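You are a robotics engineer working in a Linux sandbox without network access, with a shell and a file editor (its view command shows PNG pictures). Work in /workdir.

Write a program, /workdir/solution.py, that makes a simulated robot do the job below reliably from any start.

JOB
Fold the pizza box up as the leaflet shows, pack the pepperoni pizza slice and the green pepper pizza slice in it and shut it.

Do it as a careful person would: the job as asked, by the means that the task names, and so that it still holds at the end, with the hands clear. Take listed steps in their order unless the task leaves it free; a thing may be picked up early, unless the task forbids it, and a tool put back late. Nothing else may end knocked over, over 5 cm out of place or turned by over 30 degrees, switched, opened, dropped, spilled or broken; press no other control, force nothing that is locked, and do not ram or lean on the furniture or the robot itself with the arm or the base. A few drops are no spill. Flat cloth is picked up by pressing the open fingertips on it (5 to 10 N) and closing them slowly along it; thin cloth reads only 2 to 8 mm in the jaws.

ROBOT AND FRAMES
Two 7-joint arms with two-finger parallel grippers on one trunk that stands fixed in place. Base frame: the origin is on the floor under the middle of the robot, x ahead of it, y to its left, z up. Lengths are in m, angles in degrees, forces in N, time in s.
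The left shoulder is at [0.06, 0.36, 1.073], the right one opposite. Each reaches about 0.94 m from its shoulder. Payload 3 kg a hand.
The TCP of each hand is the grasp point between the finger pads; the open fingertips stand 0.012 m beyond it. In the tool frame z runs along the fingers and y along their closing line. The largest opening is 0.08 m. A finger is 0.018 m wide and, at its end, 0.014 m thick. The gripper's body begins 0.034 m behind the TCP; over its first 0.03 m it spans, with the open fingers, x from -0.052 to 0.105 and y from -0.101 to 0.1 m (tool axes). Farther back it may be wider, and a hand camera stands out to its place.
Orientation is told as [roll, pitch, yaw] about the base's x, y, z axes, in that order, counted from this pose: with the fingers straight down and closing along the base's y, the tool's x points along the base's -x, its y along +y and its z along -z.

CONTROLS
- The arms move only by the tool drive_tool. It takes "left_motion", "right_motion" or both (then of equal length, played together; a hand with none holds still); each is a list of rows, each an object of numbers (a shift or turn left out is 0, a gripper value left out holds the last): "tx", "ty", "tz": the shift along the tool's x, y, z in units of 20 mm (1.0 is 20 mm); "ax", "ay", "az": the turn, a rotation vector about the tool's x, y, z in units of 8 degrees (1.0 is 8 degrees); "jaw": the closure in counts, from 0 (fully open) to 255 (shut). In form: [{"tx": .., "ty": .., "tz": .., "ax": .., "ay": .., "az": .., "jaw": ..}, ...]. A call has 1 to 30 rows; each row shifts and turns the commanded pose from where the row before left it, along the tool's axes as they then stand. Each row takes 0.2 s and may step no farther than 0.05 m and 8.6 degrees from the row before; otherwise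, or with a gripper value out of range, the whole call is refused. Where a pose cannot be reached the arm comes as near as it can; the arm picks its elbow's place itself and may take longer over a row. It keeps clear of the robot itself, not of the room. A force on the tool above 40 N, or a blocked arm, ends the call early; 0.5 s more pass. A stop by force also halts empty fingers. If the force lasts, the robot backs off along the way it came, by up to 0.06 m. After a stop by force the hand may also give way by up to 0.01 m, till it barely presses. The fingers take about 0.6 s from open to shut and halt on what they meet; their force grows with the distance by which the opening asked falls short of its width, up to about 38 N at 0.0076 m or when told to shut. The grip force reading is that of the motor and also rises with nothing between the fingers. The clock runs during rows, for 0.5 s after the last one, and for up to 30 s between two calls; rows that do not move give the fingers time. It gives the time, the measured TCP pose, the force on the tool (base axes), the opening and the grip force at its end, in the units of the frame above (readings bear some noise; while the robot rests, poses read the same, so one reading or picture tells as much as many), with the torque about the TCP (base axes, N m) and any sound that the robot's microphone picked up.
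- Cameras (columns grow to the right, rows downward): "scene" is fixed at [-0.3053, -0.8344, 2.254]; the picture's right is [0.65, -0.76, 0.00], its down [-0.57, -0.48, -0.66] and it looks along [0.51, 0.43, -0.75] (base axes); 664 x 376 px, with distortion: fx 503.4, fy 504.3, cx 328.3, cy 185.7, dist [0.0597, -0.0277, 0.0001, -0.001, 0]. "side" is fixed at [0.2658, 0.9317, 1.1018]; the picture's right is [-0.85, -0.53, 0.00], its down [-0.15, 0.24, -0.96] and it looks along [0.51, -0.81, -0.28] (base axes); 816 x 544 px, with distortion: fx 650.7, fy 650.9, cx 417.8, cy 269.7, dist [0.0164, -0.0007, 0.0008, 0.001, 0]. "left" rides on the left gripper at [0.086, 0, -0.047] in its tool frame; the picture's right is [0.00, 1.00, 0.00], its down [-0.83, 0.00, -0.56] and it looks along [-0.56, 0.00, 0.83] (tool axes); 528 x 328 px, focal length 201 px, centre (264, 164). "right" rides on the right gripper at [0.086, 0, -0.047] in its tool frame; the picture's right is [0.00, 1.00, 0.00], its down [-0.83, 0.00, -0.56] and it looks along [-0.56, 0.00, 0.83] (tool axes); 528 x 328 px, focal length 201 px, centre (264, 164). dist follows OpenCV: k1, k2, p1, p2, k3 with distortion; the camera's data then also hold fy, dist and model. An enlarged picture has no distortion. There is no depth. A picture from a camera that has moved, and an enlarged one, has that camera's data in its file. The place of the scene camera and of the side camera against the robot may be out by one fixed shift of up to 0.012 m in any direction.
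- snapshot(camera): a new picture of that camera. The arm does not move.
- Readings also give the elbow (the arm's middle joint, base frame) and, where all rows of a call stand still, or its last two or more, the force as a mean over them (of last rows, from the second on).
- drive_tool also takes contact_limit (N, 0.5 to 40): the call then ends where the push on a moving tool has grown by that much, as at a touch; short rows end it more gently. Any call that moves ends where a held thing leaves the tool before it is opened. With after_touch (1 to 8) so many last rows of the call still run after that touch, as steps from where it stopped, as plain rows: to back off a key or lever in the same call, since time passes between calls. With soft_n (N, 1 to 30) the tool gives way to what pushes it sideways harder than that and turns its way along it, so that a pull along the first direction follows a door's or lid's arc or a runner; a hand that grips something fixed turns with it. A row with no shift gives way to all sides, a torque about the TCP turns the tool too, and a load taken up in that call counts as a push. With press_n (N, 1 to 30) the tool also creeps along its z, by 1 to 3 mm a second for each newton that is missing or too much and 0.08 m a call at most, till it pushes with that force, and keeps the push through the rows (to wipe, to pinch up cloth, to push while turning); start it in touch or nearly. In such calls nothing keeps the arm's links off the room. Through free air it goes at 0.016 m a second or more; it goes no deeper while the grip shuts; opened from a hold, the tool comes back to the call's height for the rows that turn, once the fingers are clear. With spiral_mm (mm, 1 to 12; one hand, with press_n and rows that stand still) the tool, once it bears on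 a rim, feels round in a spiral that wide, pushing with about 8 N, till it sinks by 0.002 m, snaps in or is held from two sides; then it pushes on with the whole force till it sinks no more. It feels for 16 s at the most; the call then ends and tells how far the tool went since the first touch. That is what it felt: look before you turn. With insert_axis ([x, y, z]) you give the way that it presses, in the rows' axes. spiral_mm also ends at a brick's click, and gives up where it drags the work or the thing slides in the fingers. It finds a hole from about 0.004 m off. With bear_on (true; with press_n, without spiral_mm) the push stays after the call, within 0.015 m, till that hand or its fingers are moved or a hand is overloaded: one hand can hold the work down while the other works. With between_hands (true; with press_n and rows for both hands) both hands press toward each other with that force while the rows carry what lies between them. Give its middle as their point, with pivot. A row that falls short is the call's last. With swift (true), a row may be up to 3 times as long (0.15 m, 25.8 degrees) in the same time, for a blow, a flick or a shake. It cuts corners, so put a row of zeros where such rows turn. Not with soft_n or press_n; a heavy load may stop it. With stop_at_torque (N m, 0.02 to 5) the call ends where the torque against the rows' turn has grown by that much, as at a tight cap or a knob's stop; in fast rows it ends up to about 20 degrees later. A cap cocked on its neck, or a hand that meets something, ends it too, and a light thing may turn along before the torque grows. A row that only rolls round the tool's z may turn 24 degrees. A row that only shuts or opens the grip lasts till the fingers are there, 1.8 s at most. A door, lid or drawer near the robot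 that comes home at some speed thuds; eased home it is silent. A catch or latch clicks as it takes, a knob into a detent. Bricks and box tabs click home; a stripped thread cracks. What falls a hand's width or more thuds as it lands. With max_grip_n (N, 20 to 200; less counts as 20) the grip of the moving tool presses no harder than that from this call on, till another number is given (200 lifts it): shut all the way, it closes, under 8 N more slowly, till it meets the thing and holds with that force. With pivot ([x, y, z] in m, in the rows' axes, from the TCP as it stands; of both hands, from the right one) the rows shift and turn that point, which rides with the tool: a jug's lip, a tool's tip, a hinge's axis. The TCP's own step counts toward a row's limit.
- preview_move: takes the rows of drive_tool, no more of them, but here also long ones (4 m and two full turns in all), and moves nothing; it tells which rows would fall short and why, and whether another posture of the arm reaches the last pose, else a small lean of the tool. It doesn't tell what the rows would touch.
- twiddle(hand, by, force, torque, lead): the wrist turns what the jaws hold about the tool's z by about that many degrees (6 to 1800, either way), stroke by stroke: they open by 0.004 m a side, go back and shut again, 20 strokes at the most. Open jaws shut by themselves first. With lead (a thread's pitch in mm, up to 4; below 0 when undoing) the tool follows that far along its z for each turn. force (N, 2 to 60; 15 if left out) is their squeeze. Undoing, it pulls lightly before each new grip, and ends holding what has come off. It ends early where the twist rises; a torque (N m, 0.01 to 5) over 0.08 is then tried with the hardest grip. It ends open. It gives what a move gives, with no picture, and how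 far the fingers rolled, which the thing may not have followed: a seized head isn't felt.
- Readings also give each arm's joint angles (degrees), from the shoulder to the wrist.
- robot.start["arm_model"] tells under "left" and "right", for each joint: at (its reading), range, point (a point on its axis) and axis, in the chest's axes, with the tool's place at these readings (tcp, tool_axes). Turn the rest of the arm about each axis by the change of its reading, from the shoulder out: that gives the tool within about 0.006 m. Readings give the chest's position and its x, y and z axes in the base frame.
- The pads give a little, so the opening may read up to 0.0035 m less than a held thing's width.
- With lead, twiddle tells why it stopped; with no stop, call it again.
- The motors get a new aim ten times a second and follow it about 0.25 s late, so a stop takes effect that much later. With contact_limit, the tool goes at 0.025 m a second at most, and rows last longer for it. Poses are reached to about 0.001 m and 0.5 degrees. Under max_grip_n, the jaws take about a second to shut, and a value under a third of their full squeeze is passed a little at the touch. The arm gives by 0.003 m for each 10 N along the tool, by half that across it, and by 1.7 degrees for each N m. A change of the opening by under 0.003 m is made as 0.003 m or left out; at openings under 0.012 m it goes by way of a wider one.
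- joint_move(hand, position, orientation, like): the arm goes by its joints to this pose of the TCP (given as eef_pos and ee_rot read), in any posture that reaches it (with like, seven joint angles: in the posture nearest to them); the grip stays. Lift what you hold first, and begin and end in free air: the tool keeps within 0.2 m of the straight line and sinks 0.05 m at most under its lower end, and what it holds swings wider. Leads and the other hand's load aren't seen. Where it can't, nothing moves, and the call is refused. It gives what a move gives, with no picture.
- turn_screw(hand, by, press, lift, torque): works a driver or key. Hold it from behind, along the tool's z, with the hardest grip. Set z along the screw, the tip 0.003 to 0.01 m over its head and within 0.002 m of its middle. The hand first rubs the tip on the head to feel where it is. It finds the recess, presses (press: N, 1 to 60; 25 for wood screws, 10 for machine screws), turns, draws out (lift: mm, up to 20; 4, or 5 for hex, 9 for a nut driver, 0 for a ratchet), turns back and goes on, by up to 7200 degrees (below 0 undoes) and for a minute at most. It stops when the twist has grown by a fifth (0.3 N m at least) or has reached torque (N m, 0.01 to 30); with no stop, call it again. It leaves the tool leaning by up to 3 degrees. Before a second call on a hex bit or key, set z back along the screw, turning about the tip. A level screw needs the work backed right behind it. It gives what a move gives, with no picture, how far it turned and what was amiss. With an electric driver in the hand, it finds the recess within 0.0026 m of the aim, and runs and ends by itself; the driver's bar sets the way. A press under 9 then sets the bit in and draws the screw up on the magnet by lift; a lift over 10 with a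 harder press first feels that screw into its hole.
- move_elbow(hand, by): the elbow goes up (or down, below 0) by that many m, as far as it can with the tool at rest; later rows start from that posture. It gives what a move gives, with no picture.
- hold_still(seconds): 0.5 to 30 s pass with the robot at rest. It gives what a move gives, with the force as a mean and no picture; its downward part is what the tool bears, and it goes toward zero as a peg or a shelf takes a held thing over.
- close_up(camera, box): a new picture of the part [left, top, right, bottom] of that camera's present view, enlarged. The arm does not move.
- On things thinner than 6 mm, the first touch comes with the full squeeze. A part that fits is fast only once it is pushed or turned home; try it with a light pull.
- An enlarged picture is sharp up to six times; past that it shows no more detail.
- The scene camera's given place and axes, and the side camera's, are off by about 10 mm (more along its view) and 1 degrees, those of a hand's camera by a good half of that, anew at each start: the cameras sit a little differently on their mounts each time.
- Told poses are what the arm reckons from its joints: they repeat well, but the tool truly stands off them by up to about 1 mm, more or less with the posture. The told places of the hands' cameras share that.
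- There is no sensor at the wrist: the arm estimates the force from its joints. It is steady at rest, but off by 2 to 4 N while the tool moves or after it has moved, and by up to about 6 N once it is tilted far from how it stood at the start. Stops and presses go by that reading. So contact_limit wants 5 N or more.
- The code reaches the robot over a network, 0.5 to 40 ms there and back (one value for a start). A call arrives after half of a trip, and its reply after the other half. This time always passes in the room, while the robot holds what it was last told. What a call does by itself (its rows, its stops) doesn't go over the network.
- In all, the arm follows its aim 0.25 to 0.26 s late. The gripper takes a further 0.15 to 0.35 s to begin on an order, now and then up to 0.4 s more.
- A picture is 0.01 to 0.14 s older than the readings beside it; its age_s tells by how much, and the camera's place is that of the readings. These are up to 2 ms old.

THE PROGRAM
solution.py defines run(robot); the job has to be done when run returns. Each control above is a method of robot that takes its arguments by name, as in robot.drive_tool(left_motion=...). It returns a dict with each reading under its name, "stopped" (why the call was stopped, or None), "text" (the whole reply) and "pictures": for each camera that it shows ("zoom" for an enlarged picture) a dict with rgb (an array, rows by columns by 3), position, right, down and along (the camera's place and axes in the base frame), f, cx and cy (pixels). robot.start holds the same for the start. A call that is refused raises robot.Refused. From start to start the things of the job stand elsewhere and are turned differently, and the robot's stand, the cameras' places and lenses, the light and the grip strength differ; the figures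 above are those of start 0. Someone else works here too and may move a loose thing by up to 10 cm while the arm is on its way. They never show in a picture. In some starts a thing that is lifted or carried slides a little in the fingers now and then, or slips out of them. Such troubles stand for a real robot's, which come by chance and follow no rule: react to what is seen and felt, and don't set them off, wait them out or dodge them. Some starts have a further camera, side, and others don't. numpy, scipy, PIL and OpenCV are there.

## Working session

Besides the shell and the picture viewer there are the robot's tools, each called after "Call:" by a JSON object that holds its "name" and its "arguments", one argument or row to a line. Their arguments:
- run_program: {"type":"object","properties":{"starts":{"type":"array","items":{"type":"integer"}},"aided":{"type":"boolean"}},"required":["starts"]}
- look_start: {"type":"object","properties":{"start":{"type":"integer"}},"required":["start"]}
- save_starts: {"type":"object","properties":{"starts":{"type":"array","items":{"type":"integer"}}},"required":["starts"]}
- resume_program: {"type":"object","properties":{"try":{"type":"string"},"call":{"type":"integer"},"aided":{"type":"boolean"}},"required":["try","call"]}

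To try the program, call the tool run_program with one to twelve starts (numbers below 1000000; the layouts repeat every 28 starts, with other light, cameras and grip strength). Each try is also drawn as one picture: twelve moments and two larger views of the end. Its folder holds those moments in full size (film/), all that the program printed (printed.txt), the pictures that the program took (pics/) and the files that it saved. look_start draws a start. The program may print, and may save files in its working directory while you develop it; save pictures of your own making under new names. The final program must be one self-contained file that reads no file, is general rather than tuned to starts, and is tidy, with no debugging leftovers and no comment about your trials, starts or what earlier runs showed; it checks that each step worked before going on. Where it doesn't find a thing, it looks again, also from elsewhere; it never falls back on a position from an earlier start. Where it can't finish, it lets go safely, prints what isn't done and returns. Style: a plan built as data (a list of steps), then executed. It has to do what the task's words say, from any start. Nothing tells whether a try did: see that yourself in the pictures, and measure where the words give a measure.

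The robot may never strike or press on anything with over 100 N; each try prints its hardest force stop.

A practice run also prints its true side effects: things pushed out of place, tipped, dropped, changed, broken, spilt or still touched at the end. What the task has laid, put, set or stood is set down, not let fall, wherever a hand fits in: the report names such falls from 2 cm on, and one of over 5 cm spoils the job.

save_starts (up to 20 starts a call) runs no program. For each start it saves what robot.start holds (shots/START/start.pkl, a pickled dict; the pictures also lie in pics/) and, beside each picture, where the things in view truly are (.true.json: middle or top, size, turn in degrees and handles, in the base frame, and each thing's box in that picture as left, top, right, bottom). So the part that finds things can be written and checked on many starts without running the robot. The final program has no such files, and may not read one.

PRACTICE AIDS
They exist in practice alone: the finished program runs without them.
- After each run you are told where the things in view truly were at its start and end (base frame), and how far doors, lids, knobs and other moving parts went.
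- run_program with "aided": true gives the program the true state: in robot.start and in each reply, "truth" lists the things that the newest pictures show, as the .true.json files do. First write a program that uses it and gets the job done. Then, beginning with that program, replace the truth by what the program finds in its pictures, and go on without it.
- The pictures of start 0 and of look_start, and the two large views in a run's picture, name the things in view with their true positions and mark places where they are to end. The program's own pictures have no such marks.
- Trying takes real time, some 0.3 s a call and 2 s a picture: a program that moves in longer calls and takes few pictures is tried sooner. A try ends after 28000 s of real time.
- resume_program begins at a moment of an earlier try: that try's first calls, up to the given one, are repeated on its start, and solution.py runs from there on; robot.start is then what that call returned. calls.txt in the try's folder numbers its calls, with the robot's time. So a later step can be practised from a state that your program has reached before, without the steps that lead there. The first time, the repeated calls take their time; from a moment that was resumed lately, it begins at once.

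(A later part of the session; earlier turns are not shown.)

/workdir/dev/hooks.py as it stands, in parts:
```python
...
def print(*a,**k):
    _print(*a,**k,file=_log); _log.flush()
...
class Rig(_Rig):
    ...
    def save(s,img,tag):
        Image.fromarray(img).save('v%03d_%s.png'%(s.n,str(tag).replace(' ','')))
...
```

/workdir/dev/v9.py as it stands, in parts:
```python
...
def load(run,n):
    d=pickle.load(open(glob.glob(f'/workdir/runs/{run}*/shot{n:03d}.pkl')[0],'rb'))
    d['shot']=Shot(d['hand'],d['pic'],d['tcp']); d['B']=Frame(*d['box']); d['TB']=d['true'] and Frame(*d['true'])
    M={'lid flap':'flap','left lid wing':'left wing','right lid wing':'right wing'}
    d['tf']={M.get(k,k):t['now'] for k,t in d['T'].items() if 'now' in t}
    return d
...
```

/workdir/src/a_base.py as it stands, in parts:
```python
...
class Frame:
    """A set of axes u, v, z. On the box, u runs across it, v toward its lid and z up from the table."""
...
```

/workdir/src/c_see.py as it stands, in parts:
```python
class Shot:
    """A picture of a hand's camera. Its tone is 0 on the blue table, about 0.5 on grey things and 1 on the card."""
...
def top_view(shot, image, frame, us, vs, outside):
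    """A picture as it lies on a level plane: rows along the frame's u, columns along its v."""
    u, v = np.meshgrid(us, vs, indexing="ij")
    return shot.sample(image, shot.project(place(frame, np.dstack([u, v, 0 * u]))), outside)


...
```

```bash
cd /workdir; for s in 6 12; do echo == $s; grep -v "^STOP" runs/074_start$s/log.txt | cut -c1-160; grep -c STOP runs/074_start$s/log.txt; ls runs/074_start$s/*.png; done
```

```text
== 6
peppe (0, 0, 0, -2, 0) 55.9:0.1 52.5:1.7 48.9:1.8 47.1:3.1 46.8:2.4 [-2.  -1.9] 1 [0.054, 0.13, 0.018] Fz -2.9
peppe (3, 0, 0, -2, 0) 55.9:0.2 52.3:1.2 48.9:2.5 47.1:3.6 47.1:3.6 [-1.5 -2.5] 0 [0.054, 0.13, 0.018] Fz -1.0
peppe (0, 0, 0, -2, 8) 56.2:0.0 52.5:0.5 48.9:1.9 46.8:3.2 46.8:2.5 [-1.4 -1.2] 0 [0.054, 0.13, 0.018] Fz -2.2
peppe (0, 0, 0, -2, -8) 55.9:0.1 52.3:1.8 48.9:1.9 46.8:3.0 46.8:3.3 [-2.1 -2. ] 0 [0.054, 0.13, 0.018] Fz -2.0
peppe (0, 0, 3, -1, 0) 55.6:0.1 52.0:0.9 49.7:2.3 46.8:4.0 46.5:3.2 [-5.9 -5.8] 3 [0.054, 0.13, 0.018] Fz -1.6
peppe (0, 10, 0, -2, 0) 55.6:0.1 52.0:1.4 49.7:2.5 46.8:3.5 46.8:2.9 [-3.7 -3.6] 0 [0.054, 0.13, 0.018] Fz -2.0
6
runs/074_start6/film.png
== 12
peppe (0, 0, 0, -2, 0) 55.9:0.0 53.0:3.2 50.3:4.0 46.6:3.7 46.6:3.7 [-1.1 -2.4] 0 [0.054, 0.13, 0.018] Fz -0.8
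peppe (3, 0, 0, -2, 0) 55.8:0.0 52.2:0.7 48.3:2.5 46.7:3.2 46.7:2.7 [-1.9 -1.7] 0 [0.054, 0.13, 0.018] Fz 0.1
peppe (0, 0, 0, -2, 8) 55.8:0.3 52.5:1.8 47.8:2.8 47.6:4.1 47.3:3.9 [-2.8 -5.7] 0 [0.054, 0.13, 0.018] Fz -0.6
peppe (0, 0, 0, -2, -8) 56.3:0.1 51.2:3.3 49.8:3.9 46.7:2.9 46.4:0.1 [ -1.6 -23.3] 0 [0.054, 0.13, 0.018] Fz 0.5
peppe (0, 0, 3, -1, 0) 56.4:0.1 52.4:0.1 48.3:1.1 46.2:2.0 46.1:2.4 [-5.5 -6.5] 3 [0.054, 0.13, 0.018] Fz 0.2
peppe (0, 10, 0, -2, 0) 56.1:0.2 52.0:0.1 49.0:2.6 46.9:2.7 47.1:3.3 [-3.9 -5.8] 0 [0.054, 0.13, 0.018] Fz 0.2
peppe (0, 0, 0, -3, 0) 56.3:0.0 52.4:0.0 48.3:0.8 46.2:2.4 46.1:2.2 [-1.2 -1.2] 0 [0.054, 0.13, 0.018] Fz -1.3
peppe (0, 0, 0, -2, 0) 56.1:0.1 52.0:0.1 49.8:2.3 47.3:2.7 47.4:3.5 [-1.6 -3.1] 0 [0.054, 0.13, 0.018] Fz 0.5
green (0, 0, 0, -2, 0) 56.4:0.0 51.7:1.7 48.6:2.1 46.9:3.5 47.1:3.2 [-1.6 -1.6] 0 [0.054, 0.13, 0.018] Fz 0.0
green (3, 0, 0, -2, 0) 56.1:0.0 51.0:1.4 49.0:1.4 46.6:1.9 47.4:3.2 [-2.6 -4.6] 0 [0.054, 0.13, 0.018] Fz -0.1
green (0, 0, 0, -2, 8) 56.4:0.1 52.5:0.1 47.4:1.1 46.4:0.9 46.2:1.0 [-1.9 -2.8] 0 [0.054, 0.13, 0.018] Fz -0.8
green (0, 0, 0, -2, -8) 56.3:0.1 52.4:0.0 47.4:1.0 46.2:1.4 46.2:1.5 [-1.6 -1.4] 0 [0.054, 0.13, 0.018] Fz -0.4
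green (0, 0, 3, -1, 0) 56.3:0.1 52.2:0.1 49.1:0.3 46.6:1.0 45.9:0.0 [ -7.2 -24.2] 0 [0.054, 0.13, 0.018] Fz 0.3
green (0, 10, 0, -2, 0) 55.9:0.1 51.9:0.0 49.6:0.8 45.4:3.9 45.1:3.0 [-3.5 -5.5] 0 [0.054, 0.13, 0.018] Fz -0.6
green (0, 0, 0, -3, 0) 56.3:0.0 52.4:0.1 50.2:0.0 46.2:0.8 46.2:1.3 [-1.5 -1.4] 0 [0.054, 0.13, 0.018] Fz -0.4
green (0, 0, 0, -2, 0) 56.3:0.0 52.2:0.1 49.1:0.0 46.1:1.3 46.9:3.7 [-2.2 -6.2] 0 [0.054, 0.13, 0.018] Fz 0.1
28
runs/074_start12/film.png
runs/074_start12/v127_side.png
runs/074_start12/v129_scene.png
runs/074_start12/v270_side.png
runs/074_start12/v271_scene.png
```

View /workdir/runs/074_start12/v127_side.png

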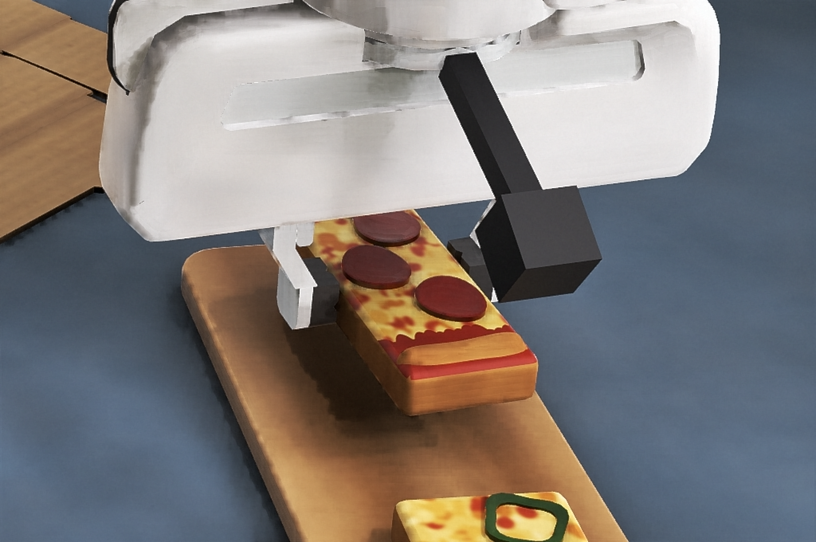

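```bash
cd /workdir; grep STOP runs/074_start12/log.txt | cut -c1-90 | head -30; grep STOP runs/074_start6/log.txt | cut -c1-90; ls runs/074_start12/pics | head -8
```

```text
STOP 7 drive_tool stopped in row 3 (right hand): the held thing left the tool; the command
STOP 10 drive_tool stopped in row 2 (right hand): the held thing left the tool; the comman
STOP 11 drive_tool stopped in row 1 (right hand): the held thing left the tool; the comman
STOP 15 drive_tool stopped in row 4 (right hand): the held thing left the tool; the comman
STOP 30 drive_tool stopped in row 3 (right hand): the held thing left the tool; the comman
STOP 46 drive_tool stopped in row 3 (right hand): the held thing left the tool; the comman
STOP 49 drive_tool stopped in row 4 (right hand): the held thing left the tool; the comman
STOP 65 drive_tool stopped in row 3 (right hand): the held thing left the tool; the comman
STOP 72 drive_tool stopped in row 1 (right hand): the held thing left the tool; the comman
STOP 82 drive_tool stopped in row 4 (right hand): the held thing left the tool; the comman
STOP 86 drive_tool stopped in row 3 (right hand): the held thing left the tool; the comman
STOP 101 drive_tool stopped in row 3 (right hand): the held thing left the tool; the comma
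STOP 116 drive_tool stopped in row 4 (right hand): the held thing left the tool; the comma
STOP 120 drive_tool stopped in row 3 (right hand): the held thing left the tool; the comma
STOP 138 drive_tool stopped in row 4 (right hand): the held thing left the tool; the comma
STOP 141 drive_tool stopped in row 4 (right hand): the held thing left the tool; the comma
STOP 157 drive_tool stopped in row 3 (right hand): the held thing left the tool; the comma
STOP 160 drive_tool stopped in row 3 (right hand): the held thing left the tool; the comma
STOP 163 drive_tool stopped in row 4 (right hand): the held thing left the tool; the comma
STOP 177 drive_tool stopped in row 2 (right hand): the held thing left the tool; the comma
STOP 180 drive_tool stopped in row 4 (right hand): the held thing left the tool; the comma
STOP 183 drive_tool stopped in row 3 (right hand): the held thing left the tool; the comma
STOP 199 drive_tool stopped in row 3 (right hand): the held thing left the tool; the comma
STOP 215 drive_tool stopped in row 2 (right hand): the held thing left the tool; the comma
STOP 231 drive_tool stopped in row 3 (right hand): the held thing left the tool; the comma
STOP 247 drive_tool stopped in row 3 (right hand): the held thing left the tool; the comma
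STOP 263 drive_tool stopped in row 3 (right hand): the held thing left the tool; the comma
STOP 281 drive_tool stopped in row 3 (right hand): the held thing left the tool; the comma
STOP 8 drive_tool stopped in row 3 (right hand): the held thing left the tool; the command
STOP 24 drive_tool stopped in row 4 (right hand): the held thing left the tool; the comman
STOP 40 drive_tool stopped in row 4 (right hand): the held thing left the tool; the comman
STOP 56 drive_tool stopped in row 3 (right hand): the held thing left the tool; the comman
STOP 71 drive_tool stopped in row 4 (right hand): the held thing left the tool; the comman
STOP 100 drive_tool stopped in row 1 (right hand): the force on the tool passed its limit 
000_left.json
000_left.png
000_right.json
000_right.png
000_scene.json
000_scene.png
000_side.json
000_side.png
```

```bash
cd /workdir; ls runs/074_start12/pics | grep right.png | tr '\n' ' '; python3 - <<'P'
from PIL import Image
import glob
f=sorted(glob.glob('runs/074_start12/pics/*right.png'))
sel=[f[i] for i in (25,26,27,43,44,46,47,48) if i<len(f)]
W=Image.new('RGB',(4*400,2*300))
for i,p in enumerate(sel): W.paste(Image.open(p).crop((164,100,364,250)).resize((400,300),Image.LANCZOS),(i%4*400,i//4*300))
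W.save('dev/a.png')
P
```

```text
000_right.png 001_right.png 022_right.png 025_right.png 029_right.png 041_right.png 044_right.png 048_right.png 062_right.png 065_right.png 069_right.png 081_right.png 084_right.png 090_right.png 105_right.png 107_right.png 112_right.png 124_right.png 126_right.png 131_right.png 145_right.png 147_right.png 155_right.png 169_right.png 171_right.png 176_right.png 193_right.png 196_right.png 200_right.png 215_right.png 218_right.png 222_right.png 233_right.png 235_right.png 239_right.png 250_right.png 253_right.png 257_right.png 268_right.png 270_right.png 274_right.png 285_right.png 287_right.png 291_right.png 302_right.png 304_right.png 311_right.png 321_right.png 324_right.png 
```

View /workdir/dev/a.png

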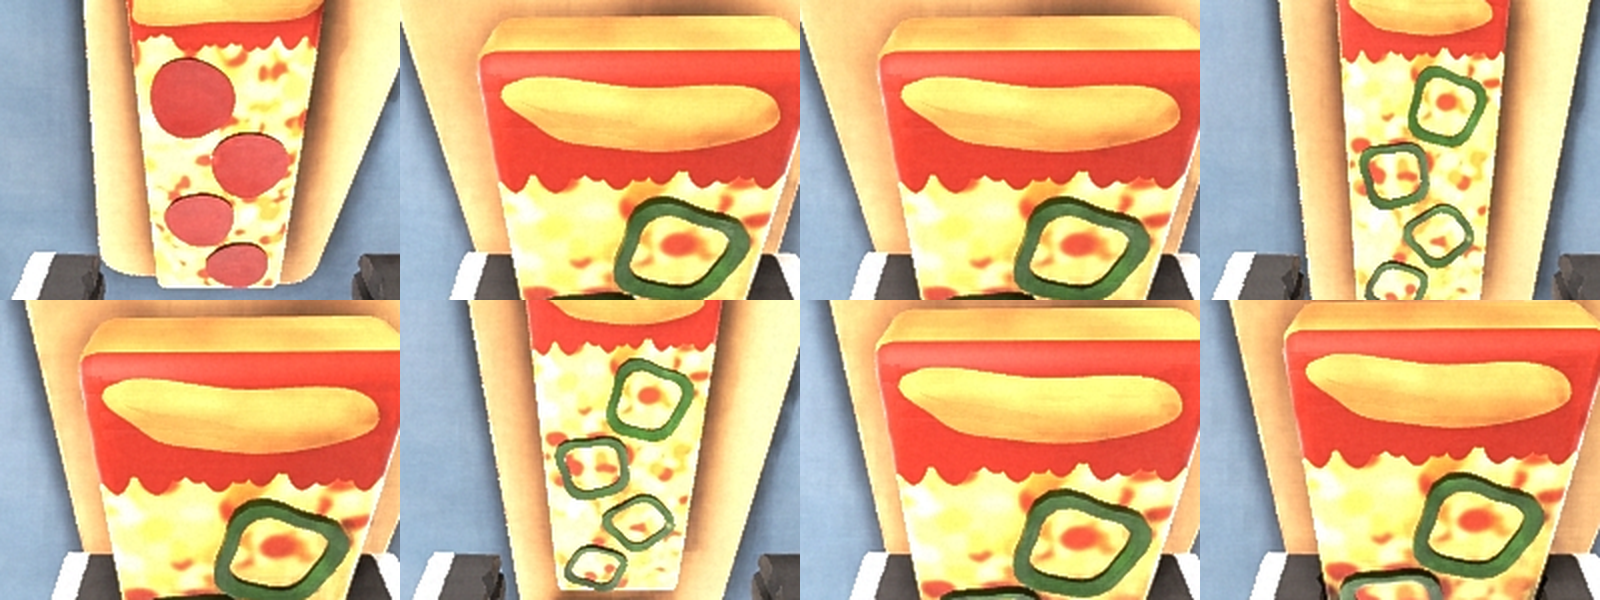

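```bash
cd /workdir; cat > dev/w1.py <<'E'
import sys,glob,pickle
src=''.join(open(f).read() for f in sorted(glob.glob('src/[a-d]_*.py'))); exec(src)
from PIL import Image
out=[]
for f in sorted(glob.glob('runs/%s/shot*.pkl'%sys.argv[1])):
    d=pickle.load(open(f,'rb')); sh=Shot(d['hand'],d['pic'],d['tcp'])
    ts=[t for k,t in d['T'].items() if 'slice' in k and t['n']==d['n']]
    t=min(ts,key=lambda t:np.linalg.norm(1000*np.array(t['centre'])-d['tcp']))
    F=Frame((*(1000*np.array(t['centre'][:2])),766),t['yaw'])
    if np.linalg.norm(F.origin-d['tcp'])>100: continue
    im=top_view(sh,sh.rgb,F,np.arange(-45,45,.25),np.arange(-75,75,.5),0)
    out.append(np.transpose(im,(1,0,2)))
W=np.vstack([np.hstack(out[i:i+7]+[0*out[0]]*(7-len(out[i:i+7]))) for i in range(0,len(out),7)])
Image.fromarray(W.astype(np.uint8)).resize((W.shape[1]*5//8,W.shape[0])).save('dev/a.png'); print(len(out))
E
python3 dev/w1.py 074_start12
```

```text
15
```

View /workdir/dev/a.png

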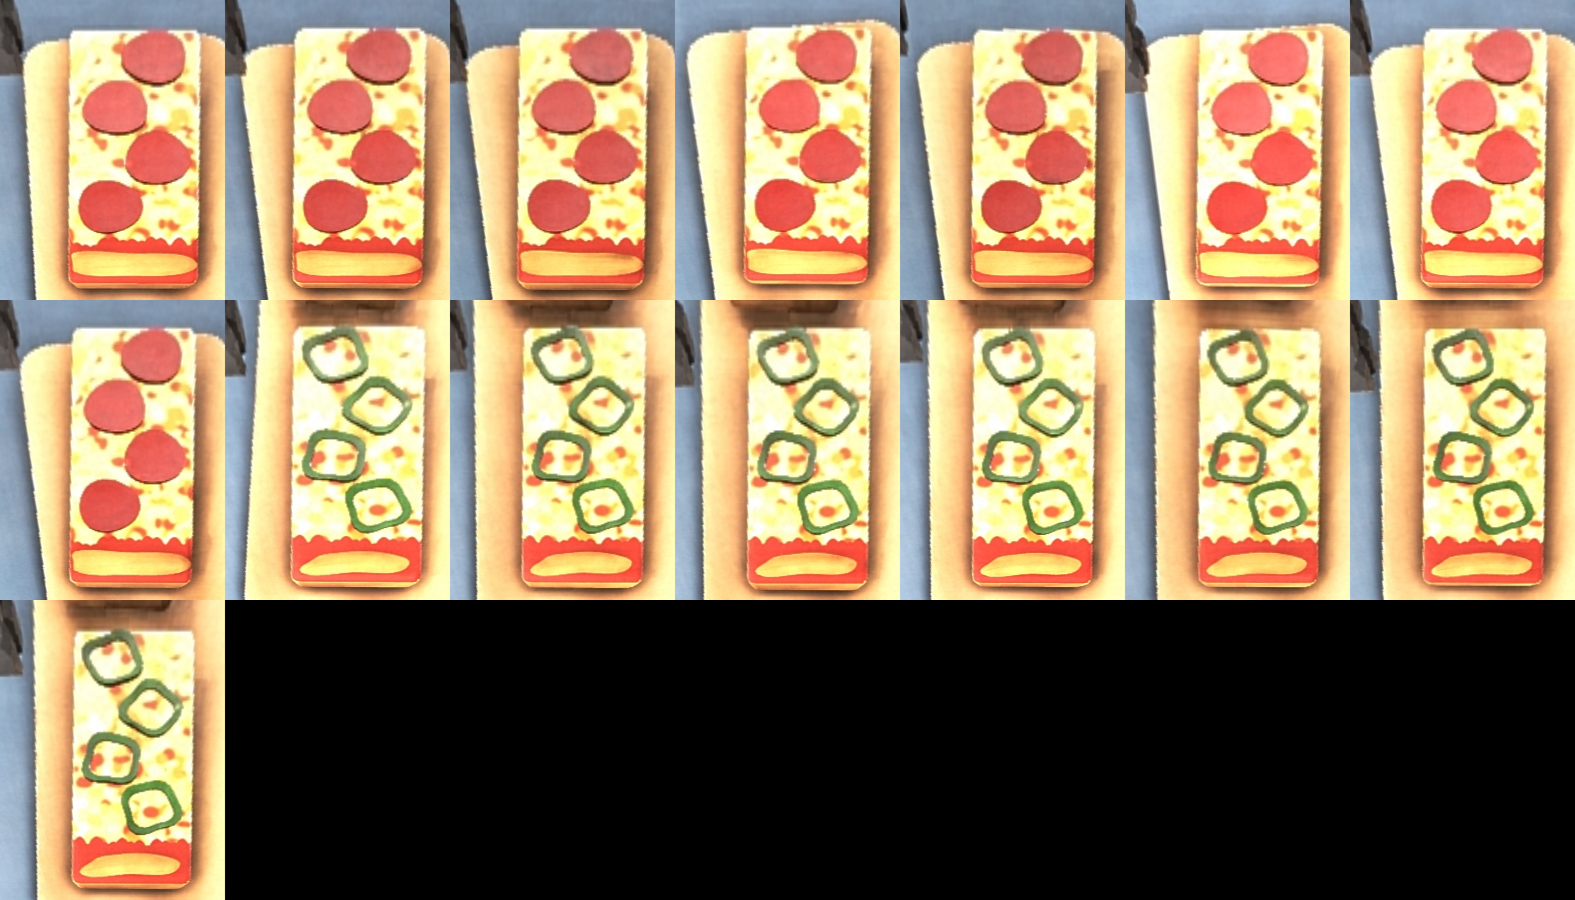

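```bash
cd /workdir; for s in 0 21; do echo == $s; grep -E "^(LOOK|LOST|STATE|SLIDE|CAL|Could)" runs/071_start$s/log.txt | sed -n '1,62p' | sed -e 's/moved/mv/' | cut -c1-185; done
```

```text
== 0
STATE 8 gauge the left camera
CAL 19 left [-2.8 -0.2  2.7  0.2  0.3  0.4] err [-0.6  0.6  0. ]
STATE 19 fold up one side
LOOK 21 l [ 714.  284. -180.] mv 0.5 err [-0.3  0.7  0.1] [139   0]  | 
LOOK 42 l [720. 282. 180.] mv 4.9 err [-0.3  1.1  0.1] [136   0] Rside=13 | Rside=14
LOOK 65 l [724. 281. 179.] mv 5.0 err [-0.5  0.8  0. ] [133   0] Rside=29 | Rside=28
LOOK 86 l [728. 279. 179.] mv 4.1 err [1.6 2.3 0.4] [215   0] Rside=86 | Rside=83
STATE 86 fold up the other side
SLIDE [727.8 279.3 179.5] -> [690.  360.  179.5] [690. 360.   0.] [650. 200.   0.] left 1 -90
LOOK 89 l [724. 274. 179.] mv 7.0 err [5.6 7.5 0.2] [122   0] Rside=91 | Rside=83
LOOK 101 l [656. 199.   0.] mv 6.3 err [8.4 8.1 0. ] [197   7] Rside=92 | Rside=83
LOOK 104 l [649. 191.   0.] mv 10.7 err [1.6 0.  0.1] [116   0] Rside=86 | Rside=83
LOOK 125 l [657. 191.   0.] mv 5.1 err [ 0.6 -0.7 -0. ] [113   2] Lside=16 Rside=85 | Lside=13 Rside=83
LOOK 148 l [665. 190.   0.] mv 7.9 err [ 0.2 -1.   0.1] [109   0] Lside=38 Rside=84 | Lside=34 Rside=83
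LOOK 169 l [667. 190.  -0.] mv 3.2 err [-1.9 -0.5 -0.4] [142   0] Lside=88 Rside=83 | Lbear=-6 Lfear=-6 Lside=85 Rside=83
STATE 169 gauge the right camera
LOOK 171 l [670. 190.   0.] mv 3.7 err [ 1. -0.  0.] [121   9] Lside=86 Rside=84 | Lbear=-6 Lfear=-6 Lside=85 Rside=83
CAL 180 right [ 6.6  4.4 15.7  0.5 -0.3 -0.4] err [-1.8  1.3  0.1]
STATE 180 fold in the back ears
LOOK 183 r [668. 191.   0.] mv 0.7 err [-1.4  0.9  0.2] [92  2] Lside=88 Rside=84 | Lbear=-6 Lfear=-6 Lside=85 Rside=83
LOOK 190 l [670. 191.  -0.] mv 3.1 err [ 1.5  1.4 -0.1] [173   5] Lside=84 Rside=84 | Lbear=-6 Lfear=-6 Lside=85 Rside=83
LOOK 196 l [670. 191.   0.] mv 1.2 err [0.9 0.8 0.1] [162   2] Lbear=86 Lside=83 Rside=82 | Lbear=84 Lfear=-6 Lside=81 Rside=83
LOOK 207 l [670. 190.  -0.] mv 0.9 err [ 1.3  0.3 -0. ] [153   5] Lbear=86 Lside=81 Rbear=86 Rside=80 | Lbear=84 Lfear=-6 Lside=81 Rbear=85 Rside=80
STATE 207 fold in the front ears
SLIDE [670.1 190.3  -0. ] -> [650.1 186.9  -1.7] [630.  183.4  -3.3] [610. 180.  -5.] left -1 -90
LOOK 210 l [671. 191.  -0.] mv 0.9 err [ 2.   0.5 -0.2] [118  11] Lbear=85 Lside=80 Rbear=86 Rside=79 | Lbear=84 Lfear=-6 Lside=81 Rbear=85 Rside=80
LOOK 221 l [614. 180.  -5.] mv 4.6 err [ 2.  1. -0.] [119   9] Lbear=84 Lside=80 Rbear=86 Rside=79 | Lbear=84 Lfear=-6 Lside=80 Rbear=85 Rside=80
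LOOK 224 l [614. 180.  -5.] mv 0.5 err [2.4 0.8 0. ] [131   5] Lbear=85 Lside=80 Rbear=86 Rside=82 | Lbear=84 Lfear=-6 Lside=80 Rbear=85 Rside=80
LOOK 231 r [611. 181.  -5.] mv 3.3 err [-0.6  1.3  0.1] [132   2] Lbear=85 Lside=80 Rbear=86 Rside=80 | Lbear=84 Lfear=-6 Lside=80 Rbear=85 Rside=80
LOOK 238 r [610. 180.  -4.] mv 2.0 err [-1.8  0.3  0.4] [113   0] Lbear=85 Lfear=86 Lside=80 Rbear=86 Rside=80 | Lbear=84 Lside=81 Rbear=85 Rside=80
LOOK 249 r [611. 180.  -4.] mv 0.9 err [-1.  -0.2  0.1] [169   0] Lbear=85 Lfear=86 Lside=83 Rbear=86 Rfear=86 Rside=81 | Lbear=84 Lfear=87 Lside=81 Rbear=85 Rfear=84 Rside=80
STATE 249 roll the front wall over the ears and lock it
LOOK 253 l [612. 179.  -5.] mv 1.6 err [ 0.4 -0.3  0. ] [86  0] Lbear=84 Lfear=86 Lside=82 Rbear=86 Rfear=86 Rside=80 | Lbear=84 Lfear=87 Lside=81 Rbear=85 Rfear=84 Rside=80
LOOK 275 r [613. 181.  -4.] mv 3.2 err [-0.1  0.1  0.5] [50  0] fwall=90 innerwall=100 Lbear=84 Lfear=90 Lside=90 Rbear=86 Rfear=90 Rside=90 walltop=80 | fwall=90 innerwall=99 Lbear=84 
STATE 275 raise the back wall and the lid
SLIDE [612.7 181.3  -3.9] -> [621.8 170.9   4. ] [630.9 160.4  12. ] [640. 150.  20.] right -1 90
LOOK 279 r [612. 183.  -4.] mv 2.7 err [-0.7  2.   0.2] [151   0]  | 
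LOOK 290 r [639. 151.  20.] mv 1.2 err [-0.1  2.2  0. ] [108   0]  | 
LOOK 293 r [639. 151.  20.] mv 0.7 err [-0.4  2.6  0.1] [142   1]  | 
LOOK 308 r [639. 149.  20.] mv 2.5 err [-0.6  0.8  0.2] [105   2] bwall=35 lid=3 | bwall=34 lid=3
STATE 308 bend the lid's flap
LOOK 312 r [638. 149.  20.] mv 0.5 err [-1.2  1.2  0.3] [119   0] bwall=35 lid=3 | lid=3
LOOK 331 r [636. 152.  21.] mv 3.9 err [-0.1  3.8 -0. ] [114   0] bwall=32 flap=66 lid=4 | bwall=33 flap=66
STATE 331 bend the lid's right wing
SLIDE [636.4 151.9  20.7] -> [630.  160.   20.7] [630.  160.   75.5] [610.  150.   75.5] right -1 -90
LOOK 335 r [636. 147.  21.] mv 6.2 err [-2.4 -0.7  0.5] [105   0] bwall=32 flap=66 lid=4 | bwall=33 lid=3
LOOK 346 r [610. 146.  76.] mv 5.0 err [-3.  -3.9  0.4] [130   0] bwall=32 flap=66 lid=4 | bwall=32 lid=3
LOOK 350 r [606. 150.  76.] mv 5.9 err [-0.7  1.2  0.5] [51  0] bwall=32 flap=66 lid=4 | bwall=32
LOOK 369 r [603. 149.  77.] mv 3.5 err [-0.8  2.7  0.7] [51  0] bwall=33 flap=66 lid=4 Rwing=58 | bwall=32
STATE 369 bend the lid's left wing
LOOK 375 l [608. 150.  76.] mv 5.6 err [ 0.9 -1.6  0.1] [116   0] bwall=33 flap=66 lid=4 Rwing=58 | bwall=32 lid=3 Rwing=57
Could not bend the lid's left wing: a pose was out of reach.
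STATE 385 bend the lid's left wing
LOOK 387 l [612. 150.  76.] mv 4.2 err [ 0.4 -5.1 -0.1] [174   0] bwall=32 flap=66 lid=4 Rwing=58 | bwall=32 lid=3 flap=66 Rwing=57
LOOK 390 l [608. 150.  76.] mv 3.5 err [ 0.  -1.8 -0. ] [131   0] bwall=32 flap=66 lid=4 Rwing=58 | bwall=32 lid=3 Rwing=57
Could not bend the lid's left wing: a pose was out of reach.
STATE 400 bend the lid's left wing
LOOK 402 l [612. 150.  77.] mv 3.8 err [-0.2 -4.8 -0. ] [174   0] bwall=33 flap=66 lid=4 Rwing=58 | bwall=32 lid=3 flap=66 Rwing=57
LOOK 405 l [609. 152.  77.] mv 2.9 err [ 0.2 -2.  -0. ] [129   0] bwall=33 flap=66 lid=4 Rwing=58 | bwall=32 lid=3 Rwing=57
Could not bend the lid's left wing: a pose was out of reach.
STATE 415 bend the lid's left wing
LOOK 417 l [611. 151.  77.] mv 1.9 err [ 0.2 -3.8 -0.1] [175   0] bwall=33 flap=66 lid=4 Rwing=58 | bwall=32 lid=3 flap=66 Rwing=57
== 21
STATE 8 gauge the left camera
CAL 19 left [  3.6  -1.8 -11.3   0.1   0.6  -0.6] err [-0.2  2.   0.1]
STATE 19 fold up one side
LOOK 21 l [644. 251.   3.] mv 0.9 err [-0.5  2.6  0. ] [133   1]  | 
LOOK 42 l [649. 252.   3.] mv 3.1 err [-0.3  2.6  0.1] [130   0] Lside=14 | Lside=14
Could not fold up one side: stopped in row 3 (left hand): the force on the tool passed its limit at 40 N (the readings are from after the stop); the commanded pose is now the measured o
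STATE 55 fold up one side
LOOK 57 l [650. 252.   4.] mv 1.6 err [0.4 2.5 0.1] [219   0] Lside=13 | Lside=14
LOOK 59 l [649. 252.   4.] mv 1.5 err [-0.9  2.7 -0. ] [130   1] Lside=13 | Lside=14
Could not fold up one side: stopped in row 4 (left hand): the force on the tool passed its limit at 40 N (the readings are from after the stop); the commanded pose is now the measured o
STATE 85 fold up one side
LOOK 87 l [655. 252.   4.] mv 6.8 err [0.2 2.3 0.1] [208   0] Lside=32 | Lside=34
LOOK 89 l [655. 253.   4.] mv 0.6 err [0.  2.7 0.1] [126   0] Lside=35 | Lside=34
LOOK 110 l [655. 253.   3.] mv 1.6 err [-2.6  3.4 -0.2] [177   0] Lside=86 | Lside=84
STATE 110 fold up the other side
LOOK 112 l [658. 252.   4.] mv 3.9 err [0.4 2.1 0.1] [108   0] Lside=86 | Lside=84
LOOK 133 l [651. 251.   3.] mv 4.8 err [1.1 1.7 0.2] [81  0] Lside=86 Rside=15 | Lside=84 Rside=15
LOOK 156 l [647. 251.   3.] mv 4.1 err [0.5 1.8 0.2] [78  0] Lside=86 Rside=40 | Lside=84 Rside=38
Could not fold up the other side: stopped in row 2 (left hand): the force on the tool passed its limit at 40 N (the readings are from after the stop); the commanded pose is now the meas
STATE 169 fold up the other side
LOOK 171 l [649. 251.   3.] mv 2.8 err [-0.5  2.4  0.1] [208   0] Lside=86 Rside=38 | Lside=84 Rside=38
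LOOK 173 l [650. 252.   3.] mv 1.1 err [0.3 2.6 0. ] [84  0] Lside=86 Rside=39 | Lside=84 Rside=38
LOOK 194 l [645. 251.   3.] mv 4.9 err [1.4 2.5 0.1] [134  15] Lside=86 Rside=86 | Lside=83 Rbear=-4 Rfear=-4 Rside=84
STATE 194 gauge the right camera
LOOK 196 l [643. 249.   3.] mv 3.9 err [-1.4  0.5 -0.1] [122   3] Lside=85 Rside=85 | Lside=83 Rbear=-4 Rfear=-4 Rside=84
CAL 205 right [ -1.1  -2.1 -11.2  -0.2   0.5  -0.2] err [ 0.1  0.4 -0.2]
STATE 205 fold in the back ears
LOOK 208 r [643. 248.   3.] mv 1.1 err [-1.2  0.1 -0.1] [113   5] Lside=84 Rside=85 | Lside=83 Rbear=-4 Rfear=-4 Rside=84
LOOK 215 l [644. 251.   3.] mv 3.2 err [0.5 3.  0.2] [180   0] Lside=83 Rside=86 | Lside=83 Rbear=-4 Rfear=-4 Rside=84
LOOK 221 l [644. 250.   4.] mv 1.7 err [-0.3  2.3  0.5] [146   0] Lbear=86 Lside=82 Rside=82 | Lbear=85 Lside=81 Rbear=-4 Rfear=-4 Rside=84
LOOK 232 l [644. 250.   3.] mv 1.2 err [0.3 1.6 0.1] [149   0] Lbear=86 Lside=81 Rbear=86 Rside=81 | Lbear=85 Lside=81 Rbear=84 Rfear=-4 Rside=81
STATE 232 fold in the front ears
SLIDE [643.8 249.7   3.3] -> [635.8 199.8   2.9] [627.9 149.9   2.4] [620. 100.   2.] left -1 -90
LOOK 235 l [645. 250.   3.] mv 1.6 err [1.8 2.  0.1] [126   0] Lbear=85 Lside=80 Rbear=86 Rside=80 | Lbear=85 Lside=81 Rbear=84 Rfear=-4 Rside=81
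LOOK 246 l [621. 100.   2.] mv 1.3 err [ 1.7  2.5 -0. ] [122   0] Lbear=85 Lside=81 Rbear=86 Rside=80 | Lbear=85 Lside=81 Rbear=84 Rfear=-4 Rside=81
LOOK 249 l [620.  99.   2.] mv 1.6 err [0.5 1.7 0.1] [162   2] Lbear=84 Lside=81 Rbear=86 Rside=83 | Lbear=85 Lside=81 Rbear=84 Rfear=-4 Rside=81
LOOK 256 r [620.  98.   2.] mv 1.5 err [ 1.   0.7 -0.2] [145   0] Lbear=84 Lside=80 Rbear=86 Rside=81 | Lbear=85 Lside=81 Rbear=84 Rside=81
LOOK 263 r [619.  97.   2.] mv 2.0 err [-0.1 -0.5  0. ] [129   0] Lbear=84 Lfear=86 Lside=80 Rbear=86 Rside=81 | Lbear=85 Lside=80 Rbear=84 Rfear=-4 Rside=81
LOOK 274 r [618.  97.   2.] mv 0.7 err [-0.4 -0.4 -0.1] [156   0] Lbear=84 Lfear=86 Lside=82 Rbear=86 Rfear=86 Rside=82 | Lbear=85 Lfear=86 Lside=80 Rbear=84 Rfear=85 Rside=80
STATE 274 roll the front wall over the ears and lock it
LOOK 278 l [619.  99.   2.] mv 2.0 err [0.4 1.3 0. ] [83  0] Lbear=83 Lfear=85 Lside=81 Rbear=86 Rfear=86 Rside=80 | Lbear=85 Lfear=86 Lside=80 Rbear=84 Rfear=85 Rside=80
LOOK 302 r [620.  97.   3.] mv 2.5 err [ 1.4 -1.3  0.3] [46  0] fwall=90 innerwall=100 Lbear=83 Lfear=90 Lside=90 Rbear=86 Rfear=90 Rside=90 walltop=80 | fwall=90 innerwall=99 Lbear=85 
STATE 302 raise the back wall and the lid
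LOOK 306 r [615.  98.   2.] mv 5.5 err [-3.1 -0.1 -0.1] [189   2]  | 
LOOK 321 r [614.  98.   2.] mv 1.1 err [-1.1  0.5 -0.1] [170   0] bwall=37 | lid=3
STATE 321 bend the lid's flap
LOOK 325 r [614.  98.   2.] mv 0.3 err [-1.1  0.7 -0. ] [174   0] bwall=38 | lid=3
LOOK 344 r [613.  98.   2.] mv 1.3 err [-0.6  0.3 -0. ] [170   0] bwall=38 flap=66 | bwall=35 lid=2
STATE 344 bend the lid's right wing
SLIDE [613.   97.6   2.1] -> [630.  120.    2.1] [630. 120.  80.] [630. 110.  80.] left -1 -90
LOOK 350 l [612.  93.   2.] mv 4.6 err [-1.4 -4.   0.1] [166   0] bwall=38 flap=66 | bwall=35 lid=2
LOOK 361 l [629. 109.  80.] mv 2.0 err [-0.5 -5.1  0.2] [163   0] bwall=38 flap=66 | bwall=34 lid=2
LOOK 367 r [624. 109.  80.] mv 5.3 err [-1.6 -0.1  0.3] [147   1] bwall=38 flap=66 | bwall=34
LOOK 386 r [622. 107.  81.] mv 3.3 err [-1.6  0.5  0.1] [143   0] bwall=38 flap=66 Rwing=58 | bwall=35
STATE 386 bend the lid's left wing
LOOK 392 l [623. 112.  80.] mv 6.1 err [ 3.7  0.3 -0.2] [138  11] bwall=38 flap=66 Rwing=58 | bwall=35 Rwing=57
LOOK 411 l [623. 115.  81.] mv 2.7 err [2.5 0.6 0.1] [137  12] bwall=37 flap=66 Lwing=58 Rwing=58 | bwall=35 Rwing=57
STATE 411 pack one slice
LOOK 431 r [628. 111.  81.] mv 6.3 err [-0.4 -4.9  0.1] [91  0] bwall=35 flap=66 Lwing=58 Rwing=58 | bwall=35 Rwing=57
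Could not pack one slice: the green pepper slice is not in the jaws.
STATE 438 pack one slice
LOOK 440 l [628. 113.  81.] mv 2.9 err [ 2.1 -4.4  0.3] [175   0] bwall=36 flap=66 Lwing=58 Rwing=59 | bwall=35 flap=65 Rwing=57
```

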